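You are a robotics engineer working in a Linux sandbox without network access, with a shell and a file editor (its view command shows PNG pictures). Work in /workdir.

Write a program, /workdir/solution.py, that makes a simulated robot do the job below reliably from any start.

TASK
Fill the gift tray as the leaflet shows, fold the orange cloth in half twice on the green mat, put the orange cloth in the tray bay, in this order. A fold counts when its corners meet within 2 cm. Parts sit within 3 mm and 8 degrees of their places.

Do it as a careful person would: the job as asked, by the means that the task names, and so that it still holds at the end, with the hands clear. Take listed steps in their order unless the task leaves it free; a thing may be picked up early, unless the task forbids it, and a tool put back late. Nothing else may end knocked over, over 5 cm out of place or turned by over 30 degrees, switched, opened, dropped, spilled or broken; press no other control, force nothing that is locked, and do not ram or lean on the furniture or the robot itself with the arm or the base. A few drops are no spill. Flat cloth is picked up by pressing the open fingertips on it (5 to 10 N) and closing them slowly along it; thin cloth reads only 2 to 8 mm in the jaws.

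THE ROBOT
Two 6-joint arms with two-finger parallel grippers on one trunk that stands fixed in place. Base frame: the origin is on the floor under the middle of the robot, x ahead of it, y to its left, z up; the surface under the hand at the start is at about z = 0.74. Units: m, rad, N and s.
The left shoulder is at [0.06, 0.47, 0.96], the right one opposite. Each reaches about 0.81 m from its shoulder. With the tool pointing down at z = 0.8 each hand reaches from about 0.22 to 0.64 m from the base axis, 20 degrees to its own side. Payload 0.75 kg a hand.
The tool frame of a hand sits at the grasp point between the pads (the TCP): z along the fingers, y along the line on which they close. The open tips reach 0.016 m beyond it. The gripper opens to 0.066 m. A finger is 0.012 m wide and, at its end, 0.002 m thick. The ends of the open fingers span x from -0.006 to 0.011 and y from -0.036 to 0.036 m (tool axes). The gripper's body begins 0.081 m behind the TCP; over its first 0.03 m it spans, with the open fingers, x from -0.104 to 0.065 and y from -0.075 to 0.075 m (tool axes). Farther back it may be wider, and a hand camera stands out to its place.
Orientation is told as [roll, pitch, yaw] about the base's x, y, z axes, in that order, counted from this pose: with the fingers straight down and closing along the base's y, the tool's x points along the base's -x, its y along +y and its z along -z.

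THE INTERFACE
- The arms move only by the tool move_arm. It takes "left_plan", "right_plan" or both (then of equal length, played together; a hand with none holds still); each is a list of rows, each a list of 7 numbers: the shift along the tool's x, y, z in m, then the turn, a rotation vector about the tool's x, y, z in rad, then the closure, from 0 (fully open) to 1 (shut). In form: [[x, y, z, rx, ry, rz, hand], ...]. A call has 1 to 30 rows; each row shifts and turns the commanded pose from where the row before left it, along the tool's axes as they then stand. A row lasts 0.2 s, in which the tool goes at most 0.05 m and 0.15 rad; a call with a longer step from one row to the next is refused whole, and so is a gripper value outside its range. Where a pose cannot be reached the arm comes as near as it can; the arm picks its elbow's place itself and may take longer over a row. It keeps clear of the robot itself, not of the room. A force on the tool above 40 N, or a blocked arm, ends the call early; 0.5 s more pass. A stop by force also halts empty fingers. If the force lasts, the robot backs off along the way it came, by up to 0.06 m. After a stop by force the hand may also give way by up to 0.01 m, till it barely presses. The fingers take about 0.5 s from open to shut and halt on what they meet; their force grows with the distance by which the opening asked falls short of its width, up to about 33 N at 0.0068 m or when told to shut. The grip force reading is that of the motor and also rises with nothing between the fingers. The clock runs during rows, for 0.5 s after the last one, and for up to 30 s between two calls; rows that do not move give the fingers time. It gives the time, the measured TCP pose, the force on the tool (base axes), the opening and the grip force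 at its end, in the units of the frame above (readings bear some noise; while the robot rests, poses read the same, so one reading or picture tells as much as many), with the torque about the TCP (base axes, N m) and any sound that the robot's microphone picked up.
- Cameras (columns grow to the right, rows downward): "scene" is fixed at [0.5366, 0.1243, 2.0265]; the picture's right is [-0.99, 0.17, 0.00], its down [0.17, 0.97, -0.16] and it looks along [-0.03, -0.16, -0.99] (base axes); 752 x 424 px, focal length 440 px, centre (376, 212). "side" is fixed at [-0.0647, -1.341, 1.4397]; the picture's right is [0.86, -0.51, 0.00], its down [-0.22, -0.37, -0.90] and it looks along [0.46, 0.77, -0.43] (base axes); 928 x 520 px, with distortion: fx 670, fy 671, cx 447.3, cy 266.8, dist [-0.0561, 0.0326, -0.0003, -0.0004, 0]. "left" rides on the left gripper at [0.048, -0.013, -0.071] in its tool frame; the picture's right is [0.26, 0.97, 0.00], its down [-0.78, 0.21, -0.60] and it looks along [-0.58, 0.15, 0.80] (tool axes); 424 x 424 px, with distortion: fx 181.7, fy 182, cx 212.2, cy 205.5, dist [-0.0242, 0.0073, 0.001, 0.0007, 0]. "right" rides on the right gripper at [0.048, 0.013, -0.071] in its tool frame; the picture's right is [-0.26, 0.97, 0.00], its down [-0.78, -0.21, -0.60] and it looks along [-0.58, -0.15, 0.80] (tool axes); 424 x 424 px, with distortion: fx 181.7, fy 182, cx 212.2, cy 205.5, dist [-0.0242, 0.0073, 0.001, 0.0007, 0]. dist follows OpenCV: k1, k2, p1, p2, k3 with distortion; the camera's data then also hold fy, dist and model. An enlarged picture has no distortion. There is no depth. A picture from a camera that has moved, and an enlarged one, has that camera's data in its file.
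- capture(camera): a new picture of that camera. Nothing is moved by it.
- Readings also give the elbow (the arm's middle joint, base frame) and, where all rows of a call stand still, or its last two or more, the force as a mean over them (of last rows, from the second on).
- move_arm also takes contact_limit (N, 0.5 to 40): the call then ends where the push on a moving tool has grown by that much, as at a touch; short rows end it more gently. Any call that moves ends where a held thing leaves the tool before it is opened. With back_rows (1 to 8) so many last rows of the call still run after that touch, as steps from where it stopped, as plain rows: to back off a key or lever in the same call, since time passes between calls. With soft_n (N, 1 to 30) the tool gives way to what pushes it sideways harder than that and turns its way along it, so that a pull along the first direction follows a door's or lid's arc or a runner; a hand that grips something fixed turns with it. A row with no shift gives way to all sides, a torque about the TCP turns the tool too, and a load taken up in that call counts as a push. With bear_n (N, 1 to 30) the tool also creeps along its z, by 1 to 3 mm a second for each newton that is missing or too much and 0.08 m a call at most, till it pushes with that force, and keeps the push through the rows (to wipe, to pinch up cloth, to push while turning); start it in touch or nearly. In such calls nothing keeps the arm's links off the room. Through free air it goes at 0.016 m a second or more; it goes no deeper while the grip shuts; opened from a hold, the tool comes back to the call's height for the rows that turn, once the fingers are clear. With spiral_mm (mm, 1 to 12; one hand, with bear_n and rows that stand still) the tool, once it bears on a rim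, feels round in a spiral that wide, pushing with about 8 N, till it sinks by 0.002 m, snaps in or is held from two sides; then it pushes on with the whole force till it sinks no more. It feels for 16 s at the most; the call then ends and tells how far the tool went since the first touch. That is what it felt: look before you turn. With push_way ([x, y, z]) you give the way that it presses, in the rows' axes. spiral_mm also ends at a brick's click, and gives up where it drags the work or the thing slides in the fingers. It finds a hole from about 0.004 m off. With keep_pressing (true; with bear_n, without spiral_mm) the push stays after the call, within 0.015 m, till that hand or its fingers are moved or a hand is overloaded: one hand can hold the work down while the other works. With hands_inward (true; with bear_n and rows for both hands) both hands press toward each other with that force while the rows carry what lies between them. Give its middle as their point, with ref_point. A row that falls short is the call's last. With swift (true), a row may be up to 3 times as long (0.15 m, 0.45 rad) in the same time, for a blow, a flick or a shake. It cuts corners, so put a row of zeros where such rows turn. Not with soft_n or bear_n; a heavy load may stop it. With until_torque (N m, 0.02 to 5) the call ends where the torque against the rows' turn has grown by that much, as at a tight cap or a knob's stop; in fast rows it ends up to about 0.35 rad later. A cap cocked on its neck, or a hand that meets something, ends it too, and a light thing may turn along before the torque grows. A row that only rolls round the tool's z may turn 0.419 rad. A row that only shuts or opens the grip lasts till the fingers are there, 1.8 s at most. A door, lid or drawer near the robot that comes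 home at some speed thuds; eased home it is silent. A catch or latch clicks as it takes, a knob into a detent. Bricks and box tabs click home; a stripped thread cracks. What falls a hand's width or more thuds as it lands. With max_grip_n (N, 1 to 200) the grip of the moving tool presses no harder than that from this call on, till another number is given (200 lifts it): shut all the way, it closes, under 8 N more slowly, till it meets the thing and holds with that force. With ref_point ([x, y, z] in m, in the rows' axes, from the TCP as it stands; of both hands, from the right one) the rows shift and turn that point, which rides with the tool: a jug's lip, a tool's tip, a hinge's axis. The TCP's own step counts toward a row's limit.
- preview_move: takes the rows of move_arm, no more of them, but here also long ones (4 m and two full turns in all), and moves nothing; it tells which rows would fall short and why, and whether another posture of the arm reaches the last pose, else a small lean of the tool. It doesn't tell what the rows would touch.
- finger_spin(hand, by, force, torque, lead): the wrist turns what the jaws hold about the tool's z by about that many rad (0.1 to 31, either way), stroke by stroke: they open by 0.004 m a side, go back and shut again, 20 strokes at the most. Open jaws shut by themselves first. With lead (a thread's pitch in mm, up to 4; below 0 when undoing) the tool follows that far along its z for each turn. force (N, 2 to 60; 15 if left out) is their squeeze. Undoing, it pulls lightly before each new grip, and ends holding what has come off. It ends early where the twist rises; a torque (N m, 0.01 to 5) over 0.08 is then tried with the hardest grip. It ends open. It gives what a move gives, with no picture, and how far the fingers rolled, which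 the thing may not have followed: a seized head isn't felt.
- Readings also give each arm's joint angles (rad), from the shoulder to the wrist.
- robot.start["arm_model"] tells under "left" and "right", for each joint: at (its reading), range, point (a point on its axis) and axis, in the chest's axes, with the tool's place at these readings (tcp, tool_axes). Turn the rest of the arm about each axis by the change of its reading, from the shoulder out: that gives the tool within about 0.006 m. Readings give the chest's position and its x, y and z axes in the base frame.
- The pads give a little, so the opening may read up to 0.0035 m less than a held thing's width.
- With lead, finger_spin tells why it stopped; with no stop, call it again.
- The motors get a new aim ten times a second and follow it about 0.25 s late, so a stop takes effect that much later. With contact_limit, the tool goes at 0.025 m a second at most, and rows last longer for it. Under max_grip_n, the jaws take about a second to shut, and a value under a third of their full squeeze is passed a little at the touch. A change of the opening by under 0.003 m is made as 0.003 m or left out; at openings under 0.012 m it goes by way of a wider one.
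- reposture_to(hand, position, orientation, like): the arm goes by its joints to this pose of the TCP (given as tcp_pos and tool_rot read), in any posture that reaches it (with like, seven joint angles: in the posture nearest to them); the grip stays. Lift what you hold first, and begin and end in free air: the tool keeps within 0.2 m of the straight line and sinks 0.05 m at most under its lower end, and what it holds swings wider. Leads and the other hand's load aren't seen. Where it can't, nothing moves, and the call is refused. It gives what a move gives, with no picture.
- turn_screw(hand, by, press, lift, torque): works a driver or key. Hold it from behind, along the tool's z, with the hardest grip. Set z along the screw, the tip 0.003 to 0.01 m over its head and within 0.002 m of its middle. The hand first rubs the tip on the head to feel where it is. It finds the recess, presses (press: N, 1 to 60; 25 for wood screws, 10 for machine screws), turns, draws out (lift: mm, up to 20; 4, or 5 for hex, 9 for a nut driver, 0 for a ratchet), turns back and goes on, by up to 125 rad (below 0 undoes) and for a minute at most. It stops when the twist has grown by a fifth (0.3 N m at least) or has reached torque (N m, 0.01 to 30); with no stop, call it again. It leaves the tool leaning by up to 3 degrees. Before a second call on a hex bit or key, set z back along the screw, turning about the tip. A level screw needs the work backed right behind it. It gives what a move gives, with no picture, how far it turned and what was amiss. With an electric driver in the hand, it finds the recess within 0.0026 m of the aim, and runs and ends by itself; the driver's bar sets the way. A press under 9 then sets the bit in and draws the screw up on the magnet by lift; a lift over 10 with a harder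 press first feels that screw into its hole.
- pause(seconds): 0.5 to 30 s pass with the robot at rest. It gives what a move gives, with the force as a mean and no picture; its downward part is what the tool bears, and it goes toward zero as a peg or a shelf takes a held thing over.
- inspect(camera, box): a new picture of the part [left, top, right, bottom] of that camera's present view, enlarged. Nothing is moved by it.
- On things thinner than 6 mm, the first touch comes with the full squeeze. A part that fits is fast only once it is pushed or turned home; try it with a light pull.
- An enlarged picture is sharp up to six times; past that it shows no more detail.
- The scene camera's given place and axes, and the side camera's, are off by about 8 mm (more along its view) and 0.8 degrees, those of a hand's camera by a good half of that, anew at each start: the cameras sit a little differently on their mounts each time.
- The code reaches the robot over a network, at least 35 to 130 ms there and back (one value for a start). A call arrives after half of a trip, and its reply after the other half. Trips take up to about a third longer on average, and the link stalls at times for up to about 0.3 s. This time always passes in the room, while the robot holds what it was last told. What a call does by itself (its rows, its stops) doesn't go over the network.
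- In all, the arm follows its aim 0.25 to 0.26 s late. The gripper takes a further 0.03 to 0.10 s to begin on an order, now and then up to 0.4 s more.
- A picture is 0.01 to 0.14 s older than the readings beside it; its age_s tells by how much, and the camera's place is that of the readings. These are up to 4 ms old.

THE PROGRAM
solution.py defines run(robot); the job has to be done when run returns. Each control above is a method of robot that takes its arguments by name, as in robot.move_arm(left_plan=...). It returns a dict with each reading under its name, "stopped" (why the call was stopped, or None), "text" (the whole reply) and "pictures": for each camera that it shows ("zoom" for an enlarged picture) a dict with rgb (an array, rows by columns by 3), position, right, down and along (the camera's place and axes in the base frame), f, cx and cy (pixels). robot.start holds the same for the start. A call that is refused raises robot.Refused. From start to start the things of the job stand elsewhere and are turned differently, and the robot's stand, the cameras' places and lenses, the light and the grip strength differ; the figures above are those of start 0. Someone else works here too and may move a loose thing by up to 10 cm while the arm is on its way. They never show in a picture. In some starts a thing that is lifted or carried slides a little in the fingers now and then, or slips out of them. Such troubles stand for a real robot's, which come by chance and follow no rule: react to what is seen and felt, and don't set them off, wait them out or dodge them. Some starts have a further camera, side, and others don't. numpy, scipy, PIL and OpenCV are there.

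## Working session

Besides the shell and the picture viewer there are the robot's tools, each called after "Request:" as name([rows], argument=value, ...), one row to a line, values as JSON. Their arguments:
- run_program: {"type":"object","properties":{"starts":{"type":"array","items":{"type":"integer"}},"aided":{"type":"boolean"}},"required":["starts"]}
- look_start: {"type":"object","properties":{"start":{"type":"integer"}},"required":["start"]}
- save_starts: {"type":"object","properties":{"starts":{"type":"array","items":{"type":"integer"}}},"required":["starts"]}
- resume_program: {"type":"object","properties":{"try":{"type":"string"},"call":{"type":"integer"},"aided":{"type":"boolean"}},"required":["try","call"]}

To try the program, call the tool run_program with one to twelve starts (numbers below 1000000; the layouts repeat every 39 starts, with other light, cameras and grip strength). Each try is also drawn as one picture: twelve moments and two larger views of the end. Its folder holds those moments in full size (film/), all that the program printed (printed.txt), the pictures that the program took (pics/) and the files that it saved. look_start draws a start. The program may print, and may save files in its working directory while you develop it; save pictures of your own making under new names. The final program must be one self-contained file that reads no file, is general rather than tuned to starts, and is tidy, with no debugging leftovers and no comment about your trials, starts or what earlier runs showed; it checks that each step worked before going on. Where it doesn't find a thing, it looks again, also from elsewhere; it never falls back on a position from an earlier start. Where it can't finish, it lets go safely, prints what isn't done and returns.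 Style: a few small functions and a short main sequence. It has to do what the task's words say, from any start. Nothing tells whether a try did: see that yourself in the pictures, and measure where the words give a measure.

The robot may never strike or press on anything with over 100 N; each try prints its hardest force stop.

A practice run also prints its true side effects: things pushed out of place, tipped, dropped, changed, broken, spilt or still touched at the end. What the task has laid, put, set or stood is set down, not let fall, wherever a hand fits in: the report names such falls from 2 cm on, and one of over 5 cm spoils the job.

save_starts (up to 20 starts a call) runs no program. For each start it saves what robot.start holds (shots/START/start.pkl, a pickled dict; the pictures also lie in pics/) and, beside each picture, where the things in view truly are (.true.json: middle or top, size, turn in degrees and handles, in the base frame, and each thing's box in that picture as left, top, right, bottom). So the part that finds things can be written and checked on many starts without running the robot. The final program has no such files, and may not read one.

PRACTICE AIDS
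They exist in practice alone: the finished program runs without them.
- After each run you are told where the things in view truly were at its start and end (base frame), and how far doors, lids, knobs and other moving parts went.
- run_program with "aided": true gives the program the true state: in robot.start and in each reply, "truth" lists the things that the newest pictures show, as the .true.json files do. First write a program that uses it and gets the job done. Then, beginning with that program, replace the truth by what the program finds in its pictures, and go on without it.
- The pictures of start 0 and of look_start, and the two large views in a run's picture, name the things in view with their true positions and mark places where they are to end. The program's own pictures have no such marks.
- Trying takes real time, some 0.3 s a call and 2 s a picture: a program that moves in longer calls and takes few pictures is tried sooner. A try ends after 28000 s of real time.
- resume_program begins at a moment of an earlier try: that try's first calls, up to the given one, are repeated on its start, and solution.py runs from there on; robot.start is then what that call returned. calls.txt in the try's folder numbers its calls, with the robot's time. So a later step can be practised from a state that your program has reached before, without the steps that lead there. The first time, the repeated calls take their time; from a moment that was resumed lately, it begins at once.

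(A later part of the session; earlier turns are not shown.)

```bash
cd /workdir; cat src/f_cloth.py
```

```text
# ---------------------------------------------------------------- seeing the cloth

# Corners and edge middles, from the near left corner round by the right: the edge middles are odd.
RING = np.array([(-1, 1), (-1, 0), (-1, -1), (0, -1), (1, -1), (1, 0), (1, 1), (0, 1)])


def cloth_from_above(bench, low=(0.15, -0.25), high=(0.8, 0.55)):
    """An overhead view, and the points where it shows the cloth on the mat."""
    view, chart = bench.from_above(low, high, 0.002)
    free = bench.on_mat(chart.points, 0.005) & (bench.beyond_tray(chart.points) > 0.015)
    points = chart.largest(is_warm(chart.rgb) & free, 0.03, 0.01)
    if len(points) < 2000:
        raise Trouble("the cloth was not found on the mat")
    return view, points


def trace(bench, view, sheet, search=1.0):
    fit = Fit(bench.belief, view, bench.overhead, [*sheet.hems, bench.tray, bench.mat], [bench.tray], search)
    fit.keep()
    bench.last = view, fit


def find_cloth(bench):
    view, points = cloth_from_above(bench)
    x, y, yaw, *half = rectangle_round(points)
    sheet = Sheet(bench.belief, (x, y, yaw), RING * half, [0.004, 0.004, 0.02], 0.006)
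    trace(bench, view, sheet)
    return sheet


def frame(sheet, belief):
    """The middle of the sheet's corners, its yaw, and its axes ahead and to the left."""
    corners = sheet.points(belief)[::len(sheet.hems) // 4]
    ahead = unit(corners[2:].sum(0) - corners[:2].sum(0))
    return corners.mean(0), np.arctan2(ahead[1], ahead[0]), ahead, np.cross(UP, ahead)


# ---------------------------------------------------------------- handling the cloth

def leaning(point, yaw=0.0, ahead=0.0, left=0.0):
    """The tool's pose with the fingertips at point, turned by yaw, then pointing ahead and to the left by degrees."""
    lean = pose(point, (left * DEG, 0, 0)) @ pose(rotvec=(0, -ahead * DEG, 0))
    return lean @ tool_pose((0, 0, 0), yaw * DEG) @ inv(TIP)


def reaching(arm, point, yaw, heading=None, ahead=0.0):
    """The pose nearest to this one in which the arm reaches point, by leaning along heading or from the shoulder."""
    heading = np.arctan2(*(point - arm.shoulder)[1::-1]) if heading is None else heading
    for tilt in np.arange(50) * DEG:
        T = pose(point, tilt * np.array([np.sin(heading), -np.cos(heading), 0])) @ leaning((0, 0, 0), yaw / DEG, ahead)
        if arm.stretch(T) < 0.58:
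            break
    return T


def raised(goals, height):
    return {arm: shifted(goal, UP * height) for arm, goal in goals.items()}


def has_cloth(*arms):
    return all(0.0007 < arm.opening < 0.009 for arm in arms)


def hover(bench, goals, sheet, opening):
    """Brings the hands over the poses that goals() gives and looks at the sheet from there."""
    together(raised(goals(), 0.09), closure=1 - opening / JAWS, step=0.04)
    for arm in goals():
        bench.sight(arm, sheet.hems)


def press_and_close(goals, opening, force, rows):
    together(raised(goals, 0.012), step=0.015)
    together(raised(goals, 0.002), step=0.004)
    play({arm: arm.still([arm.closure] * 3) for arm in goals}, bear_n=force)
    work_jaws(goals, opening, rows, bear_n=force)


def crease(bench):
    """Gathers a crease across the middle of the cloth, so that both hands can take it by its ends."""
    arm, sheet = bench.left, find_cloth(bench)

    def middle():
        centre, yaw, _, left = frame(sheet, bench.belief)
        return {arm: reaching(arm, centre + 0.02 * left, yaw - 90 * DEG, yaw - 90 * DEG)}

    arm.go(tool_pose(frame(sheet, bench.belief)[0] + (-0.1, 0.17, 0.2), -30 * DEG), step=0.045)
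    bench.sight(arm, sheet.hems)
    hover(bench, middle, sheet, 0.05)
    log('flat', *[mm(d[:2]) for d in sheet.points(bench.belief)[::2] - corners()])
    press_and_close(middle(), 0.008, 4, 6)
    together(raised(middle(), 0.012), step=0.005)
    work_jaws([arm], 0.03, 2)
    bench.park(arm)


def take_by_crease(bench):
    """Pinches the middles of the left and right edges. Gives how much cloth lies between the hands."""
    sheet = find_cloth(bench)
    cv2.imwrite('fit%03d.jpg' % ROBOT.n, draw(*bench.last))

    def ends():
        points, (_, yaw, ahead, left) = sheet.points(bench.belief), frame(sheet, bench.belief)
        goals = {}
        for arm, sign, i in ((bench.left, 1, 7), (bench.right, -1, 3)):
            between_corners = (points[i - 1] + points[(i + 1) % 8]) / 2
            point = points[i] + ahead * (ahead @ (between_corners - points[i])) - sign * 0.022 * left
            goals[arm] = reaching(arm, point, yaw - sign * 90 * DEG, yaw - sign * 90 * DEG)
        return goals

    hover(bench, ends, sheet, 0.042)
    log('creased', *[mm(d[:2]) for d in sheet.points(bench.belief)[::2] - corners()])
    press_and_close(ends(), 0, 2, 8)
    if max(arm.opening for arm in bench.arms) > 0.006:
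        work_jaws(bench.arms, 0, 4, bear_n=2)
    points, left = sheet.points(bench.belief), frame(sheet, bench.belief)[3]
    return CLOTH - (points[7] - bench.left.tip()) @ left - (bench.right.tip() - points[3]) @ left


def lay_down(bench, span, x, y):
    """Lifts the cloth by its crease and lays it down doubled, with the crease at x on its far side."""
    way = bench.left.tip() - bench.right.tip()
    start, yaw = (bench.left.tip() + bench.right.tip()) / 2, np.arctan2(-way[0], way[1])

    def hands(centre, height, ahead=0.0, yaw=0.0):
        half = (span / 2 - 0.002) * np.array([-np.sin(yaw), np.cos(yaw), 0])
        return {arm: reaching(arm, np.r_[centre[:2], TABLE + height] + sign * half, yaw - sign * 90 * DEG, None, ahead)
                for arm, sign in zip(bench.arms, (1, -1))}

    back = np.array([x - LAYING[-1][0], y, 0])
    together(hands(start, 0.06, 0, yaw), hands((start + back) / 2, 0.19, 0, yaw), hands(back, 0.19, -20), step=0.02)
    together(*[hands(back + (s, 0, 0), height, ahead) for s, height, ahead in LAYING], step=0.012)
    end = bench.right.tip()
    work_jaws(bench.arms, 0.02, 2)
    bench.park(*bench.arms)
    return end


LAYING = [(0, 0.146, -20), (0.03, 0.13, -20), (0.075, 0.113, -20), (0.125, 0.085, -15), (0.175, 0.035, -10),
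          (0.205, 0.006, 0)]


def lift_end(bench, sheet, end):
    """The left hand takes the right end of the crease and lifts it, so that a finger fits under the end."""
    arm, end = bench.left, np.r_[end[:2], TABLE]
    arm.go(leaning(end + (0, 0.1, 0.1), 0, 0, -10), step=0.045)
    hover(bench, lambda: {arm: leaning(end, 90, 0, -20)}, sheet, 0.036)
    log('strip', mm(sheet.points(bench.belief)[2] - UP * TABLE), mm(sheet.points(bench.belief)[0] - UP * TABLE), 'far right', mm(sheet.points(bench.belief)[4] - end))
    arm.go(leaning(end + UP * 0.019, 90, 0, -20), step=0.015)
    arm.go(leaning(end + UP * 0.007, 90, 0, -20), step=0.004)
    work_jaws([arm], 0, 8)
    depth = arm.tip()[0] - sheet.points(bench.belief)[2, 0]
    arm.go(leaning(end + (-0.025, 0.01, 0.08), 90, 0, -20), step=0.012)
    return depth


def scoop(bench, corner):
    """The right hand slides one finger under the lifted end and takes both layers by the near corner."""
    arm = bench.right

    def low_finger(x, y, z=0.0, opening=JAWS):
        return tip_pose(corner + (x, y, z + 0.003), roll=52 * DEG) @ pose((0, opening / 2, 0))

    arm.go(low_finger(0.042, -0.065, 0.06), 0, step=0.04)
    bench.sight(arm)
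    arm.go(low_finger(0.042, -0.045, 0.03), step=0.015)
    arm.go(low_finger(0.042, -0.03), step=0.005)
    arm.look()
    arm.follow(between(arm.true(), low_finger(0.042, 0.017), 0.008))
    arm.go(low_finger(0.024, 0.017), step=0.008)
    shares = np.r_[np.linspace(0.1, 1, 10), 1, 1]
    arm.follow([low_finger(0.024, 0.017 + 0.005 * t, 0.01 * t, JAWS * (1 - t)) for t in shares], shares)


def lower_corner(bench, guess):
    """The near left corner of the cloth as the right hand's camera shows it, or None."""
    arm = bench.right
    chart = Chart(arm.look(), arm.pose(bench.belief), guess - 0.07, guess + 0.07, 0.001, TABLE + 0.002)
    points = chart.largest(is_warm(chart.rgb), 0.003)
    if len(points) > 300:
        corner = points[np.argmax(points @ (-1, 1, 0))]
        if chart.seen[np.linalg.norm(chart.points - corner, axis=-1) < 0.005].all():
            return corner[:2]


def turn_over(bench, span):
    """Both hands draw the right end up and back, then pull it low over the rest till the corners meet."""
    left, right = bench.arms

    def hands(x, y, height, side, ahead=30, rise=0.0, yaw=0, left_side=-42):
        return {right: leaning((x, y, TABLE + height), 0, ahead, side),
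                left: leaning((x + np.sqrt(span ** 2 - rise ** 2), y, TABLE + height + rise), yaw, 0, left_side)}

    x, y = 0.42 - span, right.tip()[1]
    corner = np.array([0.31, 0.052])
    together(hands(x, y - 0.015, 0.065, 28, -3, 0.04, 65, -35), hands(x, (y - 0.135) / 2, 0.12, 8, 8, 0.02, 30),
             hands(x, -0.135, 0.155, -2, 22, 0, 0, -45), step=0.012)
    bench.robot.pause(seconds=2)
    together(*[hands(corner[0] + 0.024, corner[1] - short, height, side)
               for short, height, side in ((0.16, 0.115, -5), (0.11, 0.07, -15), (0.06, 0.04, -20))], step=0.012)
    for short, height, side in ((0.04, 0.03, -17), (0.025, 0.022, -14)):
        seen = lower_corner(bench, corner)
        corner = corner if seen is None else seen
        C = corners(); log('* seen', seen is not None and mm(seen - (C[0] + C[3])[:2] / 2), 'Y', mm(corner), 'ear', mm((C[1] + C[2]) / 2 - right.tip() + UP * TABLE))
        together(hands(corner[0] + 0.024, corner[1] - short, height, side), step=0.012)
    cp(bench, 'laid')
    work_jaws(bench.arms, 0.02, 3)
    together({arm: shifted(arm.true(), UP * 0.05) for arm in bench.arms}, step=0.01)
    bench.park(*bench.arms)


def take_by_fold(bench, inside=0.035, opening=0.05, height=-0.002):
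    """The right hand pins the cloth behind the middle of its last fold and gathers the fold against that finger."""
    arm, sheet = bench.right, find_cloth(bench)
    cv2.imwrite('fit%03d.jpg' % ROBOT.n, draw(*bench.last)); bench.last = None
    fold = sheet.points(bench.belief)[3]
    log('square', *[mm(p[:2]) for p in sheet.points(bench.belief)])

    def jaws(opening, height):
        return leaning(fold + (0, inside - opening / 2, height), 0, 10)

    arm.go(jaws(opening, 0.1), 1 - opening / JAWS, step=0.04)
    bench.sight(arm)
    arm.follow(between(arm.true(), jaws(opening, 0.02), 0.015) + between(jaws(opening, 0.02), jaws(opening, height), 0.004))
    openings = np.r_[np.linspace(opening, 0, 13)[1:], 0, 0]
    arm.follow([jaws(w, height) for w in openings], 1 - openings / JAWS)
    four(bench, 'shut')


def draw_into_bay(bench, height=0.04):
    """Draws the folded cloth over the tray's rim and lets go of it in the bay."""
    arm, start = bench.right, bench.right.tip()
    bay = carry(bench.where(bench.tray), (BAY_X, 0, FLOOR))
    way = [(start[0], start[1] - 0.01, TABLE + height), (bay[0], bay[1] + TRAY_Y + 0.01, TABLE + height),
           (bay[0], bay[1] + 0.05, TABLE + height), bay + (0, -0.01, 0.015), bay + (0, -0.04, 0.006)]
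    together(*[{arm: leaning(point, 0, 10)} for point in way], step=0.012); four(bench, 'drag')
    work_jaws([arm], 0.024, 3)
    arm.go(shifted(arm.true(), UP * 0.05), step=0.01)
    bench.park(arm)
```

```bash
cd /workdir; cat src/c_chart.py src/d_bench.py src/e_parts.py
```

```text
# ---------------------------------------------------------------- finding things by their colours

TINTS = {"stand": (0.68, 0.12), "blue jar": (0.0, 1.0), "bell": (0.63, -0.68), "green jar": (-0.4, -0.3),
         "candlestick": (0.72, -0.68), "candle": (0.5, 0.27), "stick": (0.68, -0.1)}


class Chart:
    """A view laid out flat on a level: rows run along x, columns along y."""

    def __init__(self, view, camera, low, high, step, level=TABLE):
        x, y = np.meshgrid(np.arange(low[0], high[0], step), np.arange(low[1], high[1], step), indexing="ij")
        self.step, self.eye, self.points = step, camera[:3, 3], np.dstack([x, y, np.full(x.shape, level)])
        pixels = view.project(carry(inv(camera), self.points))
        self.seen = view.shows(pixels)
        self.rgb = view.colours(pixels) * self.seen[..., None]

    def largest(self, mask, narrowest, gaps=0.0):
        """The points of the mask's largest patch, with small gaps closed and narrow strips left out."""
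        mask = mask.astype(np.uint8)
        for kind, width in ((cv2.MORPH_CLOSE, gaps), (cv2.MORPH_OPEN, narrowest)):
            mask = cv2.morphologyEx(mask, kind, np.ones((int(width / self.step) | 1,) * 2))
        count, labels, stats, _ = cv2.connectedComponentsWithStats(mask)
        return self.points[labels == 1 + stats[1:, 4].argmax()] if count > 1 else np.zeros((0, 3))

    def tints(self):
        """The logs of red to green and of blue to green, counted from those of the mat."""
        logs = np.log(self.rgb + 8)
        tints = logs[..., ::2] - logs[..., 1:2]
        return (tints - np.median(tints[is_green(self.rgb)], 0)) * self.seen[..., None]

    def likeness(self, part, tile=40):
        """For each point, how much the picture looks as if the part stood there (up to 1)."""
        tints, reach = self.tints(), int(0.07 / self.step)
        own = np.exp(-((tints - TINTS[part.name]) ** 2).sum(-1) / 0.25)
        own *= np.clip(np.linalg.norm(tints, axis=-1) / 0.15 - 0.7, 0, 1)
        out, own = np.zeros(own.shape), np.pad(own, reach).astype(np.float32)
        grid = np.moveaxis(np.mgrid[-reach:reach + 1, -reach:reach + 1], 0, -1) * self.step
        for i, j in np.ndindex(*np.ceil(np.array(out.shape) / tile).astype(int)):
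            rows, columns = slice(i * tile, (i + 1) * tile), slice(j * tile, (j + 1) * tile)
            window = own[i * tile:(i + 1) * tile + 2 * reach, j * tile:(j + 1) * tile + 2 * reach]
            if window[reach // 2:-reach // 2, reach // 2:-reach // 2].max() > 0.5:
                away = self.points[rows, columns].mean((0, 1)) - self.eye
                gap = np.full(grid.shape[:2], 1.0)
                for z in part.levels[::2]:
                    grown = away[2] / (away[2] + z)
                    radius = np.interp(z, part.heights, part.radii) * grown
                    gap = np.minimum(gap, np.hypot(*np.moveaxis(grid - away[:2] * (grown - 1), -1, 0)) - radius)
                inside, ring = gap < 0, (gap > MM) & (gap < 4.5 * MM)
                shape = (inside / inside.sum() - ring / ring.sum()).astype(np.float32)
                out[rows, columns] = cv2.matchTemplate(window, shape, cv2.TM_CCORR)
        return out


def is_green(rgb):
    return (rgb[..., 1] > 1.25 * rgb[..., 0] + 3) & (rgb[..., 1] > 1.05 * rgb[..., 2])


def is_crimson(rgb):
    return (rgb[..., 0] > 1.7 * rgb[..., 1] + 8) & (rgb[..., 2] > 0.75 * rgb[..., 1])


def is_vivid(rgb):
    return rgb[..., 0] > 2 * rgb[..., 1:].min(-1) + 8


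def is_warm(rgb):
    return (rgb[..., 0] > 0.97 * rgb[..., 1]) & (rgb[..., 0] > 1.25 * rgb[..., 2] + 28)


def rectangle_round(points):
    """x, y, yaw and half sides of the smallest rectangle round the points, with the yaw nearest to 0."""
    centre, sides, degrees = cv2.minAreaRect((points[:, :2] / MM).astype(np.float32))
    quarters = round(degrees / 90)
    return np.r_[np.array(centre) * MM, (degrees - 90 * quarters) * DEG, np.roll(sides, quarters) * MM / 2]


def spot_parts(chart, parts, taken):
    """Where the parts stand in a chart: the clearest spots, shared out so that all fit best."""
    points = chart.points.reshape(-1, 3)
    maps = np.array([chart.likeness(part).ravel() for part in parts])
    for point in taken:
        maps[:, np.linalg.norm((points - point)[:, :2], axis=1) < 0.024] = 0
    scores, places = [], []
    for _ in range(len(parts) + 3):
        away = np.linalg.norm(points - points[maps.max(0).argmax()], axis=1)
        scores.append(maps[:, away < 0.012].max(1))
        places.append(points[away < 0.012][maps[:, away < 0.012].argmax(1)])
        maps[:, away < 0.022] = 0
    spots, owners = linear_sum_assignment(np.square(scores), maximize=True)
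    return {parts[j]: places[i][j] for i, j in zip(spots, owners) if scores[i][j] > 0.45}


# ---------------------------------------------------------------- the table and all that is on it

PARKED = {"left": tool_pose((0.25, 0.45, 1.0), -30 * DEG), "right": tool_pose((0.24, -0.62, 1.0))}
ON_TABLE = [0.05, 0.05, 1e-4, 1e-3, 1e-3]


class Trouble(Exception):
    """A step that could not be done."""


class Bench:
    """The robot, what it believes, and its ways of looking."""

    def __init__(self, robot):
        self.robot, self.belief = robot, Belief()
        self.left, self.right = self.arms = [Arm(robot, self.belief, side) for side in ("left", "right")]
        self.overhead = Overhead(robot, self.belief)
        self.tray, self.mat = Tray(), Oblong("mat", PALE, 0)
        self.parts = {name: Part(name) for name in PROFILES}
        self.leaflet, self.doubted = None, set()
        for arm in self.arms:
            Fit(self.belief, View(robot.start["pictures"][arm.side]), arm, [arm.fingers]).keep()

    def where(self, body):
        return body.pose(self.belief)

    def known(self):
        return [part for part in self.parts.values() if part.seat is not None]

    def on_mat(self, points, margin):
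        x, y, yaw, *half = self.belief["mat"]
        return (abs(carry(inv(pose((x, y, 0), UP * yaw)), points)[..., :2]) < np.array(half) - margin).all(-1)

    def beyond_tray(self, points):
        """How far the points lie outside the tray, seen from straight above."""
        return (abs(carry(inv(self.where(self.tray)), points)[..., :2]) - (TRAY_X, TRAY_Y)).max(-1)

    def park(self, *arms):
        together({arm: shifted(arm.true(), UP * max(TABLE + 0.17 - arm.tip()[2], 0)) for arm in arms},
                 {arm: PARKED[arm.side] for arm in arms}, step=0.045)

    def from_above(self, low, high, step, level=TABLE):
        """An enlarged overhead view of this stretch of the table, and its chart."""
        camera = self.overhead.pose(self.belief)
        corners = [(x, y, level) for x in (low[0], high[0]) for y in (low[1], high[1])]
        view = self.overhead.look(box_round(self.overhead.first, camera, corners))
        return view, Chart(view, camera, low, high, step, level)

    def survey(self):
        """Finds the tray, the mat, the leaflet and the loose parts from above."""
        view = self.overhead.look()
        chart = Chart(view, self.overhead.pose(self.belief), (0.15, -0.85), (1.0, 0.85), 0.004)
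        lining = chart.largest(is_crimson(chart.rgb), 0.036, 0.012)
        green = chart.largest(is_green(chart.rgb) | is_vivid(chart.rgb), 0.02, 0.012)
        if min(len(lining), len(green)) < 200:
            raise Trouble("the tray and the mat were not found")
        if "mat" not in self.belief:
            self.belief.reset("mat", rectangle_round(green), [0.05, 0.05, 0.1, 0.02, 0.02])
        if "tray" not in self.belief or Fit(self.belief, view, self.overhead, [self.tray]).support[self.tray] < 0.45:
            self.belief.reset("tray", rectangle_round(lining)[:3], [0.05, 0.05, 0.1])
        Fit(self.belief, view, self.overhead, [self.tray, self.mat], [self.tray], search=0).keep()
        self.find_leaflet(chart)
        if any(part.carrier is None for part in self.parts.values()):
            y = self.belief["tray"][1]
            self.find_parts(self.overhead, *self.from_above((0.19, y - 0.15), (0.75, y + 0.42), 0.0015))

    def find_leaflet(self, chart):
        """Notes the near edge of the leaflet's foot as x for each y."""
        pale = (np.linalg.norm(chart.tints() - TINTS["candle"], axis=-1) < 0.3) & self.on_mat(chart.points, 0.015)
        card = chart.largest(pale & (chart.points[..., 0] > self.belief["tray"][0] + 0.18), 0.02, 0.03)
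        ys = np.arange(-0.9, 0.9, 0.01)
        self.leaflet = ys, np.array([card[abs(card[:, 1] - y) < 0.03, 0].min(initial=1.0) for y in ys])

    def find_parts(self, camera, view, chart):
        loose = [part for part in self.parts.values() if part.carrier is None]
        found = spot_parts(chart, loose, [self.where(p)[:3, 3] for p in self.known() if p.carrier is not None])
        for part in loose:
            part.seat = None
        for part, point in found.items():
            in_bay = (abs(carry(inv(self.where(self.tray)), point)[:2] - (BAY_X, 0)) < TRAY_Y).all()
            part.put(self.belief, None, pose(point + UP * FLOOR * in_bay), ON_TABLE)
        bodies = self.known() + [self.tray]
        Fit(self.belief, view, camera, bodies + [self.mat], bodies, search=0).keep()

    def sight(self, arm, hems=()):
        """Looks through the hand's camera and refines all that it sees. Gives the bodies that are not as believed."""
        view = arm.look()
        solid = [self.tray, arm.fingers] + self.known()
        bodies = [*solid, *hems, self.mat]
        fit = Fit(self.belief, view, arm, bodies, solid)
        amiss = [b for b in bodies if fit.counts[b] > 15 and fit.support[b] < 0.35 and b not in (self.mat, arm.fingers)]
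        if amiss:
            fit = Fit(self.belief, view, arm, [b for b in bodies if b not in amiss], solid)
        fit.keep()
        self.last = view, fit
        return amiss


# ---------------------------------------------------------------- picking and placing

# How far above each part's foot the fingertips take it, and its width there.
GRIPS = {"stand": (0.019, 0.026), "blue jar": (0.020, 0.036), "green jar": (0.020, 0.036), "bell": (0.056, 0.0134),
         "candlestick": (0.031, 0.026), "candle": (0.025, 0.020), "stick": (0.018, 0.012)}
PLATFORM_X = 0.176
IN_HAND = np.array([0.0015, 0.0007, 0.0015, 1 * DEG, 2 * DEG])
IN_PLACE = np.array([0.001, 0.001, 0.001, 1 * DEG, 1 * DEG])
ORDER = ["stand", "blue jar", "candlestick", "green jar", "bell", "stick", "candle"]


def hand_points(opening):
    """Points on the fingers, the gripper's body and the camera, in the tool's frame."""
    levels = [-0.081, -0.045, -0.028, -0.015, 0.017]
    points = [(x, side * (opening / 2 + y), z) for z in np.linspace(-0.081, 0.017, 15) for side in (-1, 1)
              for x in np.linspace(np.interp(z, levels, [-0.026, -0.023, -0.017, -0.0125, -0.004]),
                                   np.interp(z, levels, [0.026, 0.025, 0.019, 0.015, 0.01]), 3)
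              for y in np.linspace(0, np.interp(z, levels, [0.042, 0.042, 0.031, 0.015, 0.002]), 3)]
    points += [(x, y, -0.081) for x in np.linspace(-0.104, 0.065, 11) for y in np.linspace(-0.075, 0.075, 10)]
    points += [(-0.13, y, z) for y in (-0.04, 0, 0.04) for z in (-0.11, -0.16)]
    points += [(x, y, -0.06) for x in (0.035, 0.055, 0.07) for y in (-0.035, 0, 0.035)]
    return np.array(points)


def clearance(bench, points, spared=()):
    """How far the points are from the robot's platform, the leaflet, the tray and the parts."""
    x, y, height = (points - UP * TABLE).T
    gaps = [x - PLATFORM_X + 0.01, (np.interp(y, *bench.leaflet) + 0.5 * height - x) * 0.9 - 0.005]
    if bench.tray not in spared:
        gaps.append(np.maximum(bench.beyond_tray(points), (height - RIM) * 2))
    for part in bench.known():
        if part not in spared:
            way = points - bench.where(part)[:3, 3]
            widest = np.maximum.accumulate(part.radii[::-1])[::-1]
            out = np.hypot(way[:, 0], way[:, 1]) - np.interp(way[:, 2], part.heights, widest)
            gaps.append(np.where(way[:, 2] > part.height, np.hypot(np.maximum(out, 0), way[:, 2] - part.height), out))
    return np.min(gaps)


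def ease(bench, T, opening, spared):
    """How well the right hand can work at this pose: room round it, less what strains the arm. Under 0 is bad."""
    arm = bench.right
    q = arm.solve(T, arm.comfortable(T))
    strain = max(arm.stretch(shifted(T, UP * 0.04)) - 0.57, 0) + max(25 * DEG - q[4], 0) * 0.05
    strain += max(abs(q[5]) - 155 * DEG, 0) * 0.05 + np.linalg.norm((arm.forward(q)[0] - T)[:3, 3])
    return min(clearance(bench, carry(T, hand_points(opening)), spared), 0.014) - strain * 0.7


def home_of(bench, part):
    """What the part goes into, its seat there, and how deep the hole is."""
    if part.name in WELLS:
        return bench.tray, pose((WELL_X, WELLS[part.name][0], WELL_FLOOR)), RIM - WELL_FLOOR
    name, height = SOCKETS[part.name]
    return bench.parts[name], pose(UP * height), bench.parts[name].height - height


def placing_yaw(bench, part, tilt):
    """The best way to face when setting the part in its place, and its merit."""
    holder, seat, _ = home_of(bench, part)
    (height, width), foot = GRIPS[part.name], (bench.where(holder) @ seat)[:3, 3]
    inward = -np.sign(foot[1] - bench.belief["tray"][1])
    merits = {yaw: ease(bench, tip_pose(foot + UP * height, yaw, tilt), width + 0.01, (part, holder))
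              + 0.001 * inward * np.sin(yaw) for yaw in np.arange(-105, 106, 15) * DEG}
    return max(merits.items(), key=lambda item: item[1])


def plan_grasp(bench, part):
    """The yaw and tilt with the most room for the fingers, both at the part and at its place."""
    height, width = GRIPS[part.name]
    point, merits = bench.where(part)[:3, 3] + UP * height, {}
    for tilt in np.array([0, -10, 10, 18, 26, 34]) * DEG:
        later, there = placing_yaw(bench, part, tilt)
        for yaw in np.arange(-120, 151, 15) * DEG:
            here = ease(bench, tip_pose(point, yaw, tilt), width + 0.016, (part,))
            merits[yaw, tilt] = min(here, there) + 0.3 * (here + there) - 0.006 * abs(tilt) - 0.0004 * abs(yaw - later)
    return max(merits, key=merits.get)


def travel(bench, goal, part=None, closure=None):
    """Takes the right hand up, across and down to goal. A held part goes no higher than it needs to."""
    arm, start = bench.right, bench.right.true()
    points = hand_points(JAWS if part is None else arm.opening)
    if part is not None:
        points = np.vstack([points, carry(inv(start) @ bench.where(part), circle(part.radius, 0, 12))])
    for level in TABLE + np.arange(0.11 if part is None else 0.04, 0.2, 0.01):
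        a, b = (shifted(T, UP * max(level - (T @ TIP)[2, 3], 0)) for T in (start, goal))
        if min(clearance(bench, carry(T, points), (part,)) for T in between(a, b, 0.015)[1:] or [b]) > 0.014:
            break
    return arm.follow(between(start, a, 0.02) + between(a, b, 0.04) + between(b, goal, 0.02), closure)


def all_is_well(bench, part):
    """Looks through the right hand's camera. Tells whether the part, the tray and what is loose are as believed."""
    amiss = bench.sight(bench.right)
    if part in amiss and part.carrier is bench.right.fingers and holds(bench.right, part):
        bench.belief.loosen(part.name, IN_HAND * (2, 1, 4, 1, 5))
        amiss = bench.sight(bench.right)
    neighbours = {body for body in amiss if body is not bench.tray and body.carrier is None} - bench.doubted
    bench.doubted |= neighbours
    return not (neighbours or part in amiss or bench.tray in amiss)


def holds(arm, part):
    return 0.008 < arm.opening < 2 * part.radius + 0.002


def home_in(bench, part, goal, within, tries=4):
    """Looks and corrects till the fingertips are over the pose that goal() gives."""
    for left in range(tries, -1, -1):
        if not all_is_well(bench, part):
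            return False
        if not left or np.linalg.norm((bench.right.tip() - (goal() @ TIP)[:3, 3])[:2]) < within:
            return True
        bench.right.come_down(goal())


def pick(bench, part):
    """Takes the part from the table. Tells whether it is in the fingers."""
    arm, (height, width) = bench.right, GRIPS[part.name]
    yaw, tilt = plan_grasp(bench, part)

    def above(level):
        return tip_pose(bench.where(part)[:3, 3] + UP * level, yaw, tilt)

    travel(bench, above(part.height + 0.05), closure=1 - (width + 0.016) / JAWS)
    if not all_is_well(bench, part):
        return False
    arm.go(above(part.height + 0.005), step=0.015)
    if not home_in(bench, part, lambda: above(part.height + 0.005), 0.002):
        return False
    arm.go(above(height), step=0.008)
    if not home_in(bench, part, lambda: above(height), 0.0016, 3):
        return False
    work_jaws([arm], width - 0.004, 5)
    work_jaws([arm], 0, 2)
    if abs(arm.opening - width) > 0.0045:
        work_jaws([arm], width + 0.016)
        return False
    seat = inv(arm.true()) @ pose(bench.where(part)[:3, 3], UP * yaw)
    seat[1, 3] = 0
    part.put(bench.belief, arm.fingers, seat, IN_HAND)
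    return True


def misplacement(bench, part):
    """How far the part's foot is beside its place, how far above it, and by how much the part leans."""
    holder, seat, _ = home_of(bench, part)
    T = inv(bench.where(holder) @ seat) @ bench.where(part)
    return np.hypot(*T[:2, 3]), T[2, 3], np.hypot(*T[:2, 2])


def lower(bench, part, above):
    """Lowers the part in short steps for as long as it follows. Tells whether it stands on the bottom."""
    before = np.inf
    while True:
        bench.belief.loosen(part.name, IN_HAND / 2)
        seen = all_is_well(bench, part)
        beside, height, lean = misplacement(bench, part)
        log("down", part.name, np.round([beside / MM, height / MM, lean / DEG], 1), bench.right.force, true_off(bench, part))
        if not seen or beside > 0.0028 or lean > 6 * DEG:
            return False
        if height < 0.002 or height > before - 0.001:
            return height < 0.004
        before = height
        bench.right.follow([above(max(height - step, -0.001)) for step in (0.003, 0.006, 0.006)])


def place(bench, part):
    """Sets the held part into its place. Tells whether it was let go there."""
    arm, (holder, seat, depth) = bench.right, home_of(bench, part)
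    yaw, _ = placing_yaw(bench, part, stance(arm.true())[4])

    def above(level):
        foot = (bench.where(holder) @ seat)[:3, 3] + UP * level
        return pose(foot, UP * yaw) @ inv(bench.where(part)) @ arm.true()

    travel(bench, above(depth + 0.025), part)
    for _ in range(6):
        bench.belief.loosen(part.name, IN_HAND)
        if not (holds(arm, part) and all_is_well(bench, part)):
            return False
        arm.come_down(above(depth + 0.005))
        if not (home_in(bench, part, lambda: above(depth + 0.005), 0.0012) and holds(arm, part)):
            return False
        log("over", part.name, np.round(np.array(misplacement(bench, part)) / (MM, MM, DEG), 1), true_off(bench, part))
        arm.come_down(above(depth - 0.003))
        if lower(bench, part, above):
            work_jaws([arm], GRIPS[part.name][1] + 0.011, 4)
            part.put(bench.belief, holder, seat, IN_PLACE)
            arm.go(shifted(arm.true(), UP * (part.height - GRIPS[part.name][0] + 0.02)), step=0.01)
            return True
        log("miss*", part.name)
        arm.go(shifted(arm.true(), UP * (depth + 0.02 - misplacement(bench, part)[1])), step=0.01)
    return False


def set_part(bench, part):
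    """Gets one part into its place, looking afresh whenever something is not as believed."""
    arm = bench.right
    for _ in range(7):
        if part.seat is not None and (part.carrier is arm.fingers or pick(bench, part)) and place(bench, part):
            if part not in bench.sight(arm):
                return
        log("again", part.name, arm.opening)
        if part.carrier is not arm.fingers or not holds(arm, part):
            part.carrier = None
        bench.park(arm)
        bench.survey()
    raise Trouble(f"the {part.name} is not in its place")


def fill_tray(bench):
    for name in ORDER:
        set_part(bench, bench.parts[name])
```

```bash
cd /workdir; for f in dbg.py y5.py y8.py z2.py z3.py z4.py z6.py xr.py; do echo "#### $f"; cat $f; done
```

```text
#### dbg.py


import pickle,time
np.set_printoptions(suppress=True,linewidth=200)
NAMES={'incense stand':'stand','blue powder jar':'blue jar','brass bell':'bell','green powder jar':'green jar','brass candlestick':'candlestick','white candle':'candle','stubby incense stick':'stick'}
def draw(view,fit,scale=1):
    im=cv2.resize(view.rgb[:,:,::-1],None,fx=scale,fy=scale,interpolation=cv2.INTER_CUBIC)
    ok=getattr(fit,'on_edge',np.zeros(len(fit.outline.pixels),bool))
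    for u,o in zip(fit.outline.pixels,ok): cv2.circle(im,tuple(((u*scale-.5)*16).astype(int)),12,(255,255,0) if o else (255,0,255),-1,cv2.LINE_AA,4)
    return im
class Counted:
    def __init__(s,robot,start=None,n=0): s._r=robot;s.start=start or robot.start;s.n=n;s.Refused=robot.Refused;s.truth={t['name']:t for t in robot.start.get('truth',[])}
    def __getattr__(s,k):
        if k.startswith('__'): raise AttributeError(k)
        f=getattr(s._r,k)
        def g(**kw):
            s.n+=1;r=f(**kw);s.truth.update({t['name']:t for t in r.get('truth',[])})
            if r.get('stopped'): log('STOP',r['stopped'][:70],mm(r['left_tcp_pos']),mm(r['right_tcp_pos']))
            return r
        return g
    def __getstate__(s): return dict(n=s.n)
    def __setstate__(s,d): s.__dict__.update(d)
LOG=open('log.txt','w');ROBOT=None
def log(*a): print(ROBOT.n,*a,file=LOG,flush=True)
def nm(b): return 'h%d'%b.index if hasattr(b,'index') else getattr(b,'name',None) or (b.keys[0] if b.keys else 'fing')
_sight=Bench.sight
def sight(s,arm,*a,**k):
    before=arm.true();out=_sight(s,arm,*a,**k);v,F=s.last;d=six(inv(before)@arm.true());s.last=None
    cv2.imwrite('fit%03d.jpg'%ROBOT.n,draw(v,F,1.5))
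    log('sight',arm.side[0],' '.join('%s%.1f(%d)'%(nm(b)[:7],F.support[b],F.counts[b]) for b in F.support if F.counts[b]),'d',(d[:3]*1e3).round(1),(d[3:]/DEG).round(1),'tip',(arm.tip()*1e3).round(1),'AMISS '+str([nm(b) for b in out]) if out else '')
    return out
Bench.sight=sight
def cp(bench,tag=''):
    """state for a resumed try"""
    import copy
    first=bench.overhead.first;slim=copy.copy(first);slim.rgb=slim.smooth=None;bench.overhead.first=slim
    reps=[a.__dict__.pop('reply',None) for a in bench.arms]
    import io
    class P(pickle.Pickler):
        def persistent_id(s,o): return o.__name__ if isinstance(o,type) and o.__name__ in globals() and globals()[o.__name__] is o and o.__module__==Bench.__module__ else None
        def reducer_override(s,o):
            if type(o).__module__==Bench.__module__ and not isinstance(o,type):
                return (type(o).__new__ if False else __import__('copyreg')._reconstructor,(type(o),dict if isinstance(o,dict) else object,{} if isinstance(o,dict) else None),dict(n=o.n) if isinstance(o,Counted) else o.__dict__,None,iter(o.items()) if isinstance(o,dict) else None)
            return NotImplemented
    with open('cp_%d.pkl'%ROBOT.n,'wb') as f: P(f).dump(bench)
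    bench.overhead.first=first;log('checkpoint',tag)
    for a,r in zip(bench.arms,reps): a.reply=r
def begin(robot):
    global ROBOT
    if 'CP' not in globals():
        ROBOT=Counted(robot);return Bench(ROBOT)
    import base64,zlib,io
    class U(pickle.Unpickler):
        def persistent_load(s,k): return globals()[k]
    bench=U(io.BytesIO(zlib.decompress(base64.b64decode(CP)))).load();ROBOT=bench.robot
    ROBOT.__init__(robot,n=ROBOT.n);return bench

def corners(tag='',fresh=True):
    if fresh: ROBOT.truth.update({t['name']:t for t in ROBOT._r.capture(camera='scene').get('truth',[])});ROBOT.n+=1
    return np.array(ROBOT.truth['orange cloth']['own_corners'])-UP*TABLE if 'orange cloth' in ROBOT.truth else np.zeros((4,3))
def mm(v): return '(%s)'%','.join('%d'%x for x in np.round(np.asarray(v)*1e3))
def pairs(b,tag):
    C=corners();log('*',tag,'right',mm((C[1]+C[2])/2),mm(C[1]-C[2]),'left',mm((C[0]+C[3])/2),mm(C[0]-C[3]),'w',[a.opening for a in b.arms]);return C
def four(b,tag):
    C=corners();log('*',tag,'C3',mm(C[3]),*[mm(C[i]-C[3]) for i in(0,1,2)],'max %d'%(1e3*max(np.linalg.norm(p-q) for p in C for q in C)),'w',[a.opening for a in b.arms]);return C
def side(P,r):
    global SIDE
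    if 'SIDE' not in globals():
        try: SIDE=View(ROBOT.capture(camera='side')['pictures']['side'])
        except Exception: SIDE=None
    if SIDE: ROBOT.inspect(camera='side',box=[int(x) for x in box_round(SIDE,SIDE.stated,np.array(P)+r*np.array([(1,1,0),(1,-1,0),(-1,1,0),(-1,-1,0),(0,0,.7)]))])
def stars():
    LOG.flush();print(''.join(l[:150].rstrip()+'\n' for l in open('log.txt') if 'STOP' in l or 'again' in l or '*' in l or 'WRIST' in l),end='')
_rows=Arm.rows
def rows_checked(a,path,closures):
    q=a.q;low=9;far=0
    for T in path: q=a.solve(T,q);low=min(low,q[4]);far=max(far,a.stretch(T))
    if low<15*DEG or abs(q[[3,5]]).max()>165*DEG or far>REACH+.012: log('WRIST',a.side,round(low/DEG),round(far,3),np.round(q/DEG))
    return _rows(a,path,closures)
Arm.rows=rows_checked

RN={v:k for k,v in NAMES.items()}
def true_off(b,part,base=None):
    T=ROBOT.truth
    if RN[part.name] not in T: return ''
    t=T[RN[part.name]];tr=T['red-lined gift tray'];w=part.name if part.name in WELLS else SOCKETS[part.name][0]
    home=carry(pose(tr['centre'],UP*(tr['yaw']+90)*DEG),(WELL_X,WELLS[w][0],0))
    z=t['foot_top_z'][0]-TABLE-WELL_FLOOR-(0 if part.name in WELLS else SOCKETS[part.name][1])
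    return 'T%s%d'%(mm(np.r_[(np.array(t['centre'])-home)[:2],z]),t['tilt'])
def tray_state(b):
    corners();log('*','tray',*[n[:5]+true_off(b,p)[1:] for n,p in b.parts.items()])
#### y5.py
def fold1(b):
    crease(b);s=take_by_crease(b);cp(b,"pinched %.3f"%s);b.end=lay_down(b,s,.445,.145);pairs(b,"laid");cp(b,"fold1")
def fold2(b):
    sh=find_cloth(b);cv2.imwrite('fit%03d.jpg'%ROBOT.n,draw(*b.last));b.last=None;d=lift_end(b,sh,b.end);b.sh,b.depth=sh,d;cp(b,'sail %.3f'%d)
    scoop(b,sh.points(b.belief)[2]);b.right.look();cp(b,'scooped')
    turn_over(b,d-.016);four(b,'FOLD2');b.from_above((.24,-.17),(.52,.14),.01);cp(b,'fold2')
def bay(b,**k):
    take_by_fold(b,**k);cp(b,'loop');draw_into_bay(b);four(b,'BAY');x,y=b.belief['tray'][:2];b.from_above((x-.16,y-.13),(x+.1,y+.13),.01)
#### y8.py
def run(robot):
    b=begin(robot);b.park(*b.arms);b.survey()
    x,y=b.belief['tray'][:2]
    for p,yaw,tilt in(((.32,y,.93),0,10),((.38,y+.17,.9),60,0)):
        b.right.go(tool_pose(p,yaw*DEG,tilt*DEG),step=.045);b.sight(b.right)
    try:
        for name in ORDER: cp(b,name);set_part(b,b.parts[name])
        b.park(b.right);cp(b,'filled');fold1(b);fold2(b);bay(b)
    except Trouble as e: print(e)
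    stars()
#### z2.py
def rel(b,tag,first=[]):
    C=corners();D=C[:3]-C[3]
    if not first: first.append(D)
    print(tag,'C3',mm(C[3][:2]),*[mm((d-f)[:2]) for d,f in zip(D,first[0])],'max %d'%(1e3*max(np.linalg.norm(p-q) for p in C for q in C)),b.right.opening)
def peek(b,r=.1):
    side([b.right.tip()*(1,1,0)+(0,.07,TABLE)],r)
def grab(b,along=.5,inside=.035,opening=.05,height=-.002,yaw=0):
    arm,sheet=b.right,find_cloth(b);b.last=None;P=sheet.points(b.belief);fold=P[3].copy();fold[0]=P[2,0]+along*(P[4,0]-P[2,0])
    def jaws(o,h): return leaning(fold+pose(rotvec=UP*yaw*DEG)[:3,:3]@(0,inside-o/2,h),yaw,10)
    rel(b,'start');arm.go(jaws(opening,.1),1-opening/JAWS,step=.04);b.sight(arm)
    arm.follow(between(arm.true(),jaws(opening,.02),.015)+between(jaws(opening,.02),jaws(opening,height),.004))
    O=np.r_[np.linspace(opening,0,13)[1:],0,0];arm.follow([jaws(w,height) for w in O],1-O/JAWS);rel(b,'shut');peek(b)
def drag(b,way,step=.012,lean=10):
    """way: (dx from the bay's middle or None, y from the near wall, height, yaw)"""
    arm=b.right;s=arm.tip();bay=carry(b.where(b.tray),(BAY_X,0,FLOOR))
    for dx,y,h,yaw in way:
        arm.go(leaning((s[0] if dx is None else bay[0]+dx,s[1]-.01 if y is None else bay[1]+TRAY_Y+y,TABLE+h),yaw,lean),step=step);rel(b,'y %s h %s'%(y,h));peek(b)
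    work_jaws([arm],.024,3);arm.go(shifted(arm.true(),UP*.05),step=.01);b.park(arm);rel(b,'END')
    x,y=b.belief['tray'][:2];b.from_above((x-.16,y-.13),(x+.1,y+.13),.01)
#### z3.py
def ear(b,tag,r=.05,low=False):
    a=b.right;C=corners()+UP*TABLE;t=(a.true()@TIP@pose((0,-a.opening/2 if low else 0,0)))[:3,3];print(tag,'tip',mm(t-UP*TABLE),'C1',mm(C[1]-t),'C2',mm(C[2]-t),a.opening,a.force);side([C[1]-UP*.01],r)
def scoop2(b,corner):
    arm=b.right
    def low_finger(x,y,z=0.0,opening=JAWS): return tip_pose(corner+(x,y,z+0.003),roll=52*DEG)@pose((0,opening/2,0))
    print('pred',mm(corner))
    arm.go(low_finger(0.042,-0.065,0.06),0,step=0.04);b.sight(arm)
    arm.go(low_finger(0.042,-0.045,0.03),step=0.015);arm.go(low_finger(0.042,-0.03),step=0.005);ear(b,'before',low=True)
    arm.follow(between(arm.true(),low_finger(0.042,0.017),0.008));ear(b,'under',low=True)
    arm.go(low_finger(0.024,0.017),step=0.008);ear(b,'across',low=True)
    for shares in (np.linspace(.1,.7,7),np.r_[.8,.9,1,1,1]):
        arm.follow([low_finger(0.024,0.017+0.005*t,0.01*t,JAWS*(1-t)) for t in shares],shares);ear(b,'shut',low=True)
_tog=together
def spy(b):
    global together
    def together(*a,**k): _tog(*a,**k);ear(b,'flip')
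#### z4.py
def outmost(bench, guess, way):
    """The cloth's corner that points this way, as the right hand's camera shows it on the level of guess, or None."""
    arm = bench.right
    chart = Chart(arm.look(), arm.pose(bench.belief), guess - 0.07, guess + 0.07, 0.001, guess[2])
    points = chart.largest(is_warm(chart.rgb), 0.003)
    if len(points) > 300:
        corner = points[np.argmax(points @ way)]
        if chart.seen[np.linalg.norm(chart.points - corner, axis=-1) < 0.005].all():
            return corner
def scoop3(b,corner,dx=.014,deep=.02,h=.005):
    arm=b.right;corner=corner+(.008,0,.008)
    def low_finger(x,y,z,opening=JAWS): return tip_pose((corner[0]+x,corner[1]+y,TABLE+z),roll=52*DEG)@pose((0,opening/2,0))
    R=[]
    for k,(x,y,z) in enumerate(((0,-.06,.06),(.055,-.04,.035))):
        arm.go(low_finger(x,y,z),0,step=(.04,.015)[k]);b.sight(arm)
        p=outmost(b,corner,(-1,-1,0));e=arm.pose(b.belief)[:3,3];R.append((p,(e-p)/(e-p)[2]))
    (p,u),(q,v)=R;dz=(q-p)@(u-v)/((u-v)@(u-v)+.04);C=corners()+UP*TABLE
    print('pred',mm(corner-C[1]),'p',mm(p-C[1]),'q',mm(q-C[1]),'tri',mm((p+q+dz*(u+v))/2-C[1]),'C2',mm(C[2]-C[1]),'z',mm(C[1:3,2]-TABLE))
    corner=(p+q+dz*(u+v))/2
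    arm.go(low_finger(0.035,-0.025,h),step=0.005)
    arm.follow(between(arm.true(),low_finger(0.035,deep,h),0.008))
    arm.go(low_finger(dx,deep,h),step=0.008)
    shares=np.r_[np.linspace(.1,1,10),1,1]
    arm.follow([low_finger(dx,deep+0.005*t,h+0.008*t,JAWS*(1-t)) for t in shares],shares);ear(b,'shut',.1)
def flip(b,span,dx=.012,short=.026):
    left,right=b.arms
    def hands(x,y,height,side,ahead=30,rise=0.0,yaw=0,left_side=-42):
        return {right:leaning((x,y,TABLE+height),0,ahead,side),left:leaning((x+np.sqrt(span**2-rise**2),y,TABLE+height+rise),yaw,0,left_side)}
    span=np.linalg.norm(left.tip()-right.tip());print('span',span);x,y=right.tip()[:2];corner=np.array([0.31,0.052,TABLE+.002])
    together(hands(x,y-0.015,0.065,28,-3,0.04,65,-35),hands(x,(y-0.135)/2,0.12,8,8,0.02,30),hands(x,-0.135,0.155,-2,22,0,0,-45),step=0.012)
    b.robot.pause(seconds=2)
    together(*[hands(corner[0]+dx,corner[1]-s,height,side) for s,height,side in((0.16,0.115,-5),(0.11,0.07,-15),(0.06,0.04,-20))],step=0.012)
    for s,height,side in((short+.015,0.03,-17),(short,0.022,-14)):
        seen=outmost(b,corner,(-1,1,0));corner=corner if seen is None else seen
        C=corners();print('seen',seen is not None and mm((seen-C[3])[:2]),end=' ')
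        together(hands(corner[0]+dx,corner[1]-s,height,side),step=0.012)
    ear(b,'laid',.1);t=right.tip()
    work_jaws(b.arms,0.02,3)
    together({arm:shifted(arm.true(),UP*0.05) for arm in b.arms},step=0.01);b.park(*b.arms);C=four(b,'FOLD2');print('fell',mm((C[1]-t)[:2]),mm((C[2]-t)[:2]));side([C[3]+(.07,-.07,TABLE)],.09);stars()
def flip(b,span,dx=.012,short=.026,low=.012,sweep=.03,pitch=30):
    left,right=b.arms
    def hands(x,y,height,sd,ahead=pitch,rise=0.0,yaw=0,left_side=-42):
        return {right:leaning((x,y,TABLE+height),0,ahead,sd),left:leaning((x+np.sqrt(span**2-rise**2),y,TABLE+height+rise),yaw,0,left_side)}
    span=np.linalg.norm(left.tip()-right.tip());print('span',span);x,y=right.tip()[:2];corner=np.array([0.31,0.052,TABLE+.002])
    together(hands((x+.31)/2,y-0.015,0.065,28,-3,0.04,65,-35),hands(.31,(y-0.135)/2,0.12,8,8,0.02,30),hands(.31,-0.135,0.155,-2,22,0,0,-45),step=0.012)
    b.robot.pause(seconds=2)
    together(*[hands(corner[0]+dx,corner[1]-s,height,sd) for s,height,sd in((0.16,0.115,-5),(0.11,0.07,-15),(0.06,0.04,-20))],step=0.012)
    for s,height,sd in((short+.015,0.03,-17),(short,0.022,-14)):
        seen=outmost(b,corner,(-1,1,0));corner=corner if seen is None else seen
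        C=corners();print('seen',seen is not None and mm((seen-C[3])[:2]),end=' ')
        together(hands(corner[0]+dx,corner[1]-s,height,sd),step=0.012)
    ear(b,'laid',.2);work_jaws([left],0.02,3);left.go(shifted(left.true(),UP*.05),step=.01);b.park(left)
    at=np.r_[corner[:2]+(dx,-short+.005),TABLE+low];right.go(leaning(at,0,0,-4),step=.008);ear(b,'untwisted',.08);t=right.tip()
    work_jaws([right],0.02,3);ear(b,'open',.08)
    right.go(leaning(at+(0,sweep,0),0,0,3),step=.008);ear(b,'swept',.08)
    right.go(shifted(right.true(),UP*.05),step=.01);b.park(right);C=four(b,'FOLD2');print('fell',mm((C[1]-t)[:2]),mm((C[2]-t)[:2]));side([C[3]+(.07,-.07,TABLE)],.09);b.from_above((.24,-.17),(.52,.14),.01);stars()
#### z6.py
def lift2(b,sheet,end,out=.012,opening=.036):
    arm,end=b.left,np.r_[end[:2],TABLE]+(out,0,0)
    arm.go(leaning(end+(0,0.1,0.1),0,0,-10),step=0.045);side([end],.06)
    hover(b,lambda:{arm:leaning(end,90,0,-20)},sheet,opening)
    print('end',mm(end),'far right',mm(sheet.points(b.belief)[4]-end),'near',mm(sheet.points(b.belief)[2]-end))
    arm.go(leaning(end+UP*0.019,90,0,-20),step=0.015);arm.go(leaning(end+UP*0.007,90,0,-20),step=0.004);side([end],.06)
    work_jaws([arm],0,8);side([end],.06);print(arm.opening)
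    arm.go(leaning(end+(-0.025,0.01,0.08),90,0,-20),step=0.012);side([end+UP*.05],.08)
def flip(b,dx=.014,short=.026,low=.012,sweep=.03,pitch=30,pull=.012):
    left,right=b.arms
    def hands(x,y,height,sd,ahead=pitch,rise=0.0,yaw=0,left_side=-42,back=0,more=0):
        return {right:leaning((x,y,TABLE+height),0,ahead,sd),left:leaning((x+np.sqrt(span**2-rise**2)+more,y,TABLE+height+rise),yaw,back,left_side)}
    span=np.linalg.norm(left.tip()-right.tip());print('span',span);x,y=right.tip()[:2];corner=np.array([0.31,0.052,TABLE+.002])
    together(hands((x+.31)/2,y-0.015,0.065,28,-3,0.04,65,-35),hands(.31,(y-0.135)/2,0.12,8,8,0.02,30),hands(.31,-0.135,0.155,-2,22,0,0,-45),step=0.012)
    b.robot.pause(seconds=2)
    together(*[hands(corner[0]+dx,corner[1]-s,height,sd) for s,height,sd in((0.16,0.115,-5),(0.11,0.07,-15),(0.06,0.04,-20))],step=0.012)
    for s,height,sd,back in((short+.015,0.03,-17,-10),(short,0.022,-14,-25)):
        seen=outmost(b,corner,(-1,1,0));corner=corner if seen is None else seen
        C=corners();print('seen',seen is not None and mm((seen-C[3])[:2]),end=' ')
        together(hands(corner[0]+dx,corner[1]-s,height,sd,back=back,left_side=-35),step=0.012)
    p=np.r_[left.tip()[:2],TABLE+.012];left.go(leaning(p+(pull,0,0),0,-25,-35),step=.008);side([p],.07);print(left.force,mm(left.tip()-p))
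    work_jaws([left],0.01,2);left.go(leaning(p+(pull+.035,0.01,0),0,-15,-35),step=.008);side([p],.07)
    left.go(shifted(left.true(),UP*.05),step=.01);b.park(left)
    at=np.r_[corner[:2]+(dx,-short+.005),TABLE+low];right.go(leaning(at,0,0,-4),step=.008);t=right.tip()
    work_jaws([right],0.02,3)
    right.go(leaning(at+(0,sweep,0),0,0,6),step=.008)
    right.go(leaning(at+(0,sweep-.02,.05),0,0,6),step=.01);C=four(b,'FOLD2');side([C[3]+(.07,-.07,TABLE)],.09);b.park(right);print('fell',mm((C[1]-t)[:2]),mm((C[2]-t)[:2]));b.from_above((.24,-.17),(.52,.14),.01);stars()
#### xr.py
def run(robot):
    b=begin(robot);l,r=b.arms
    sh=find_cloth(b);b.last=None;lift2(b,sh,b.end,.018);scoop3(b,sh.points(b.belief)[2]);flip(b)
```

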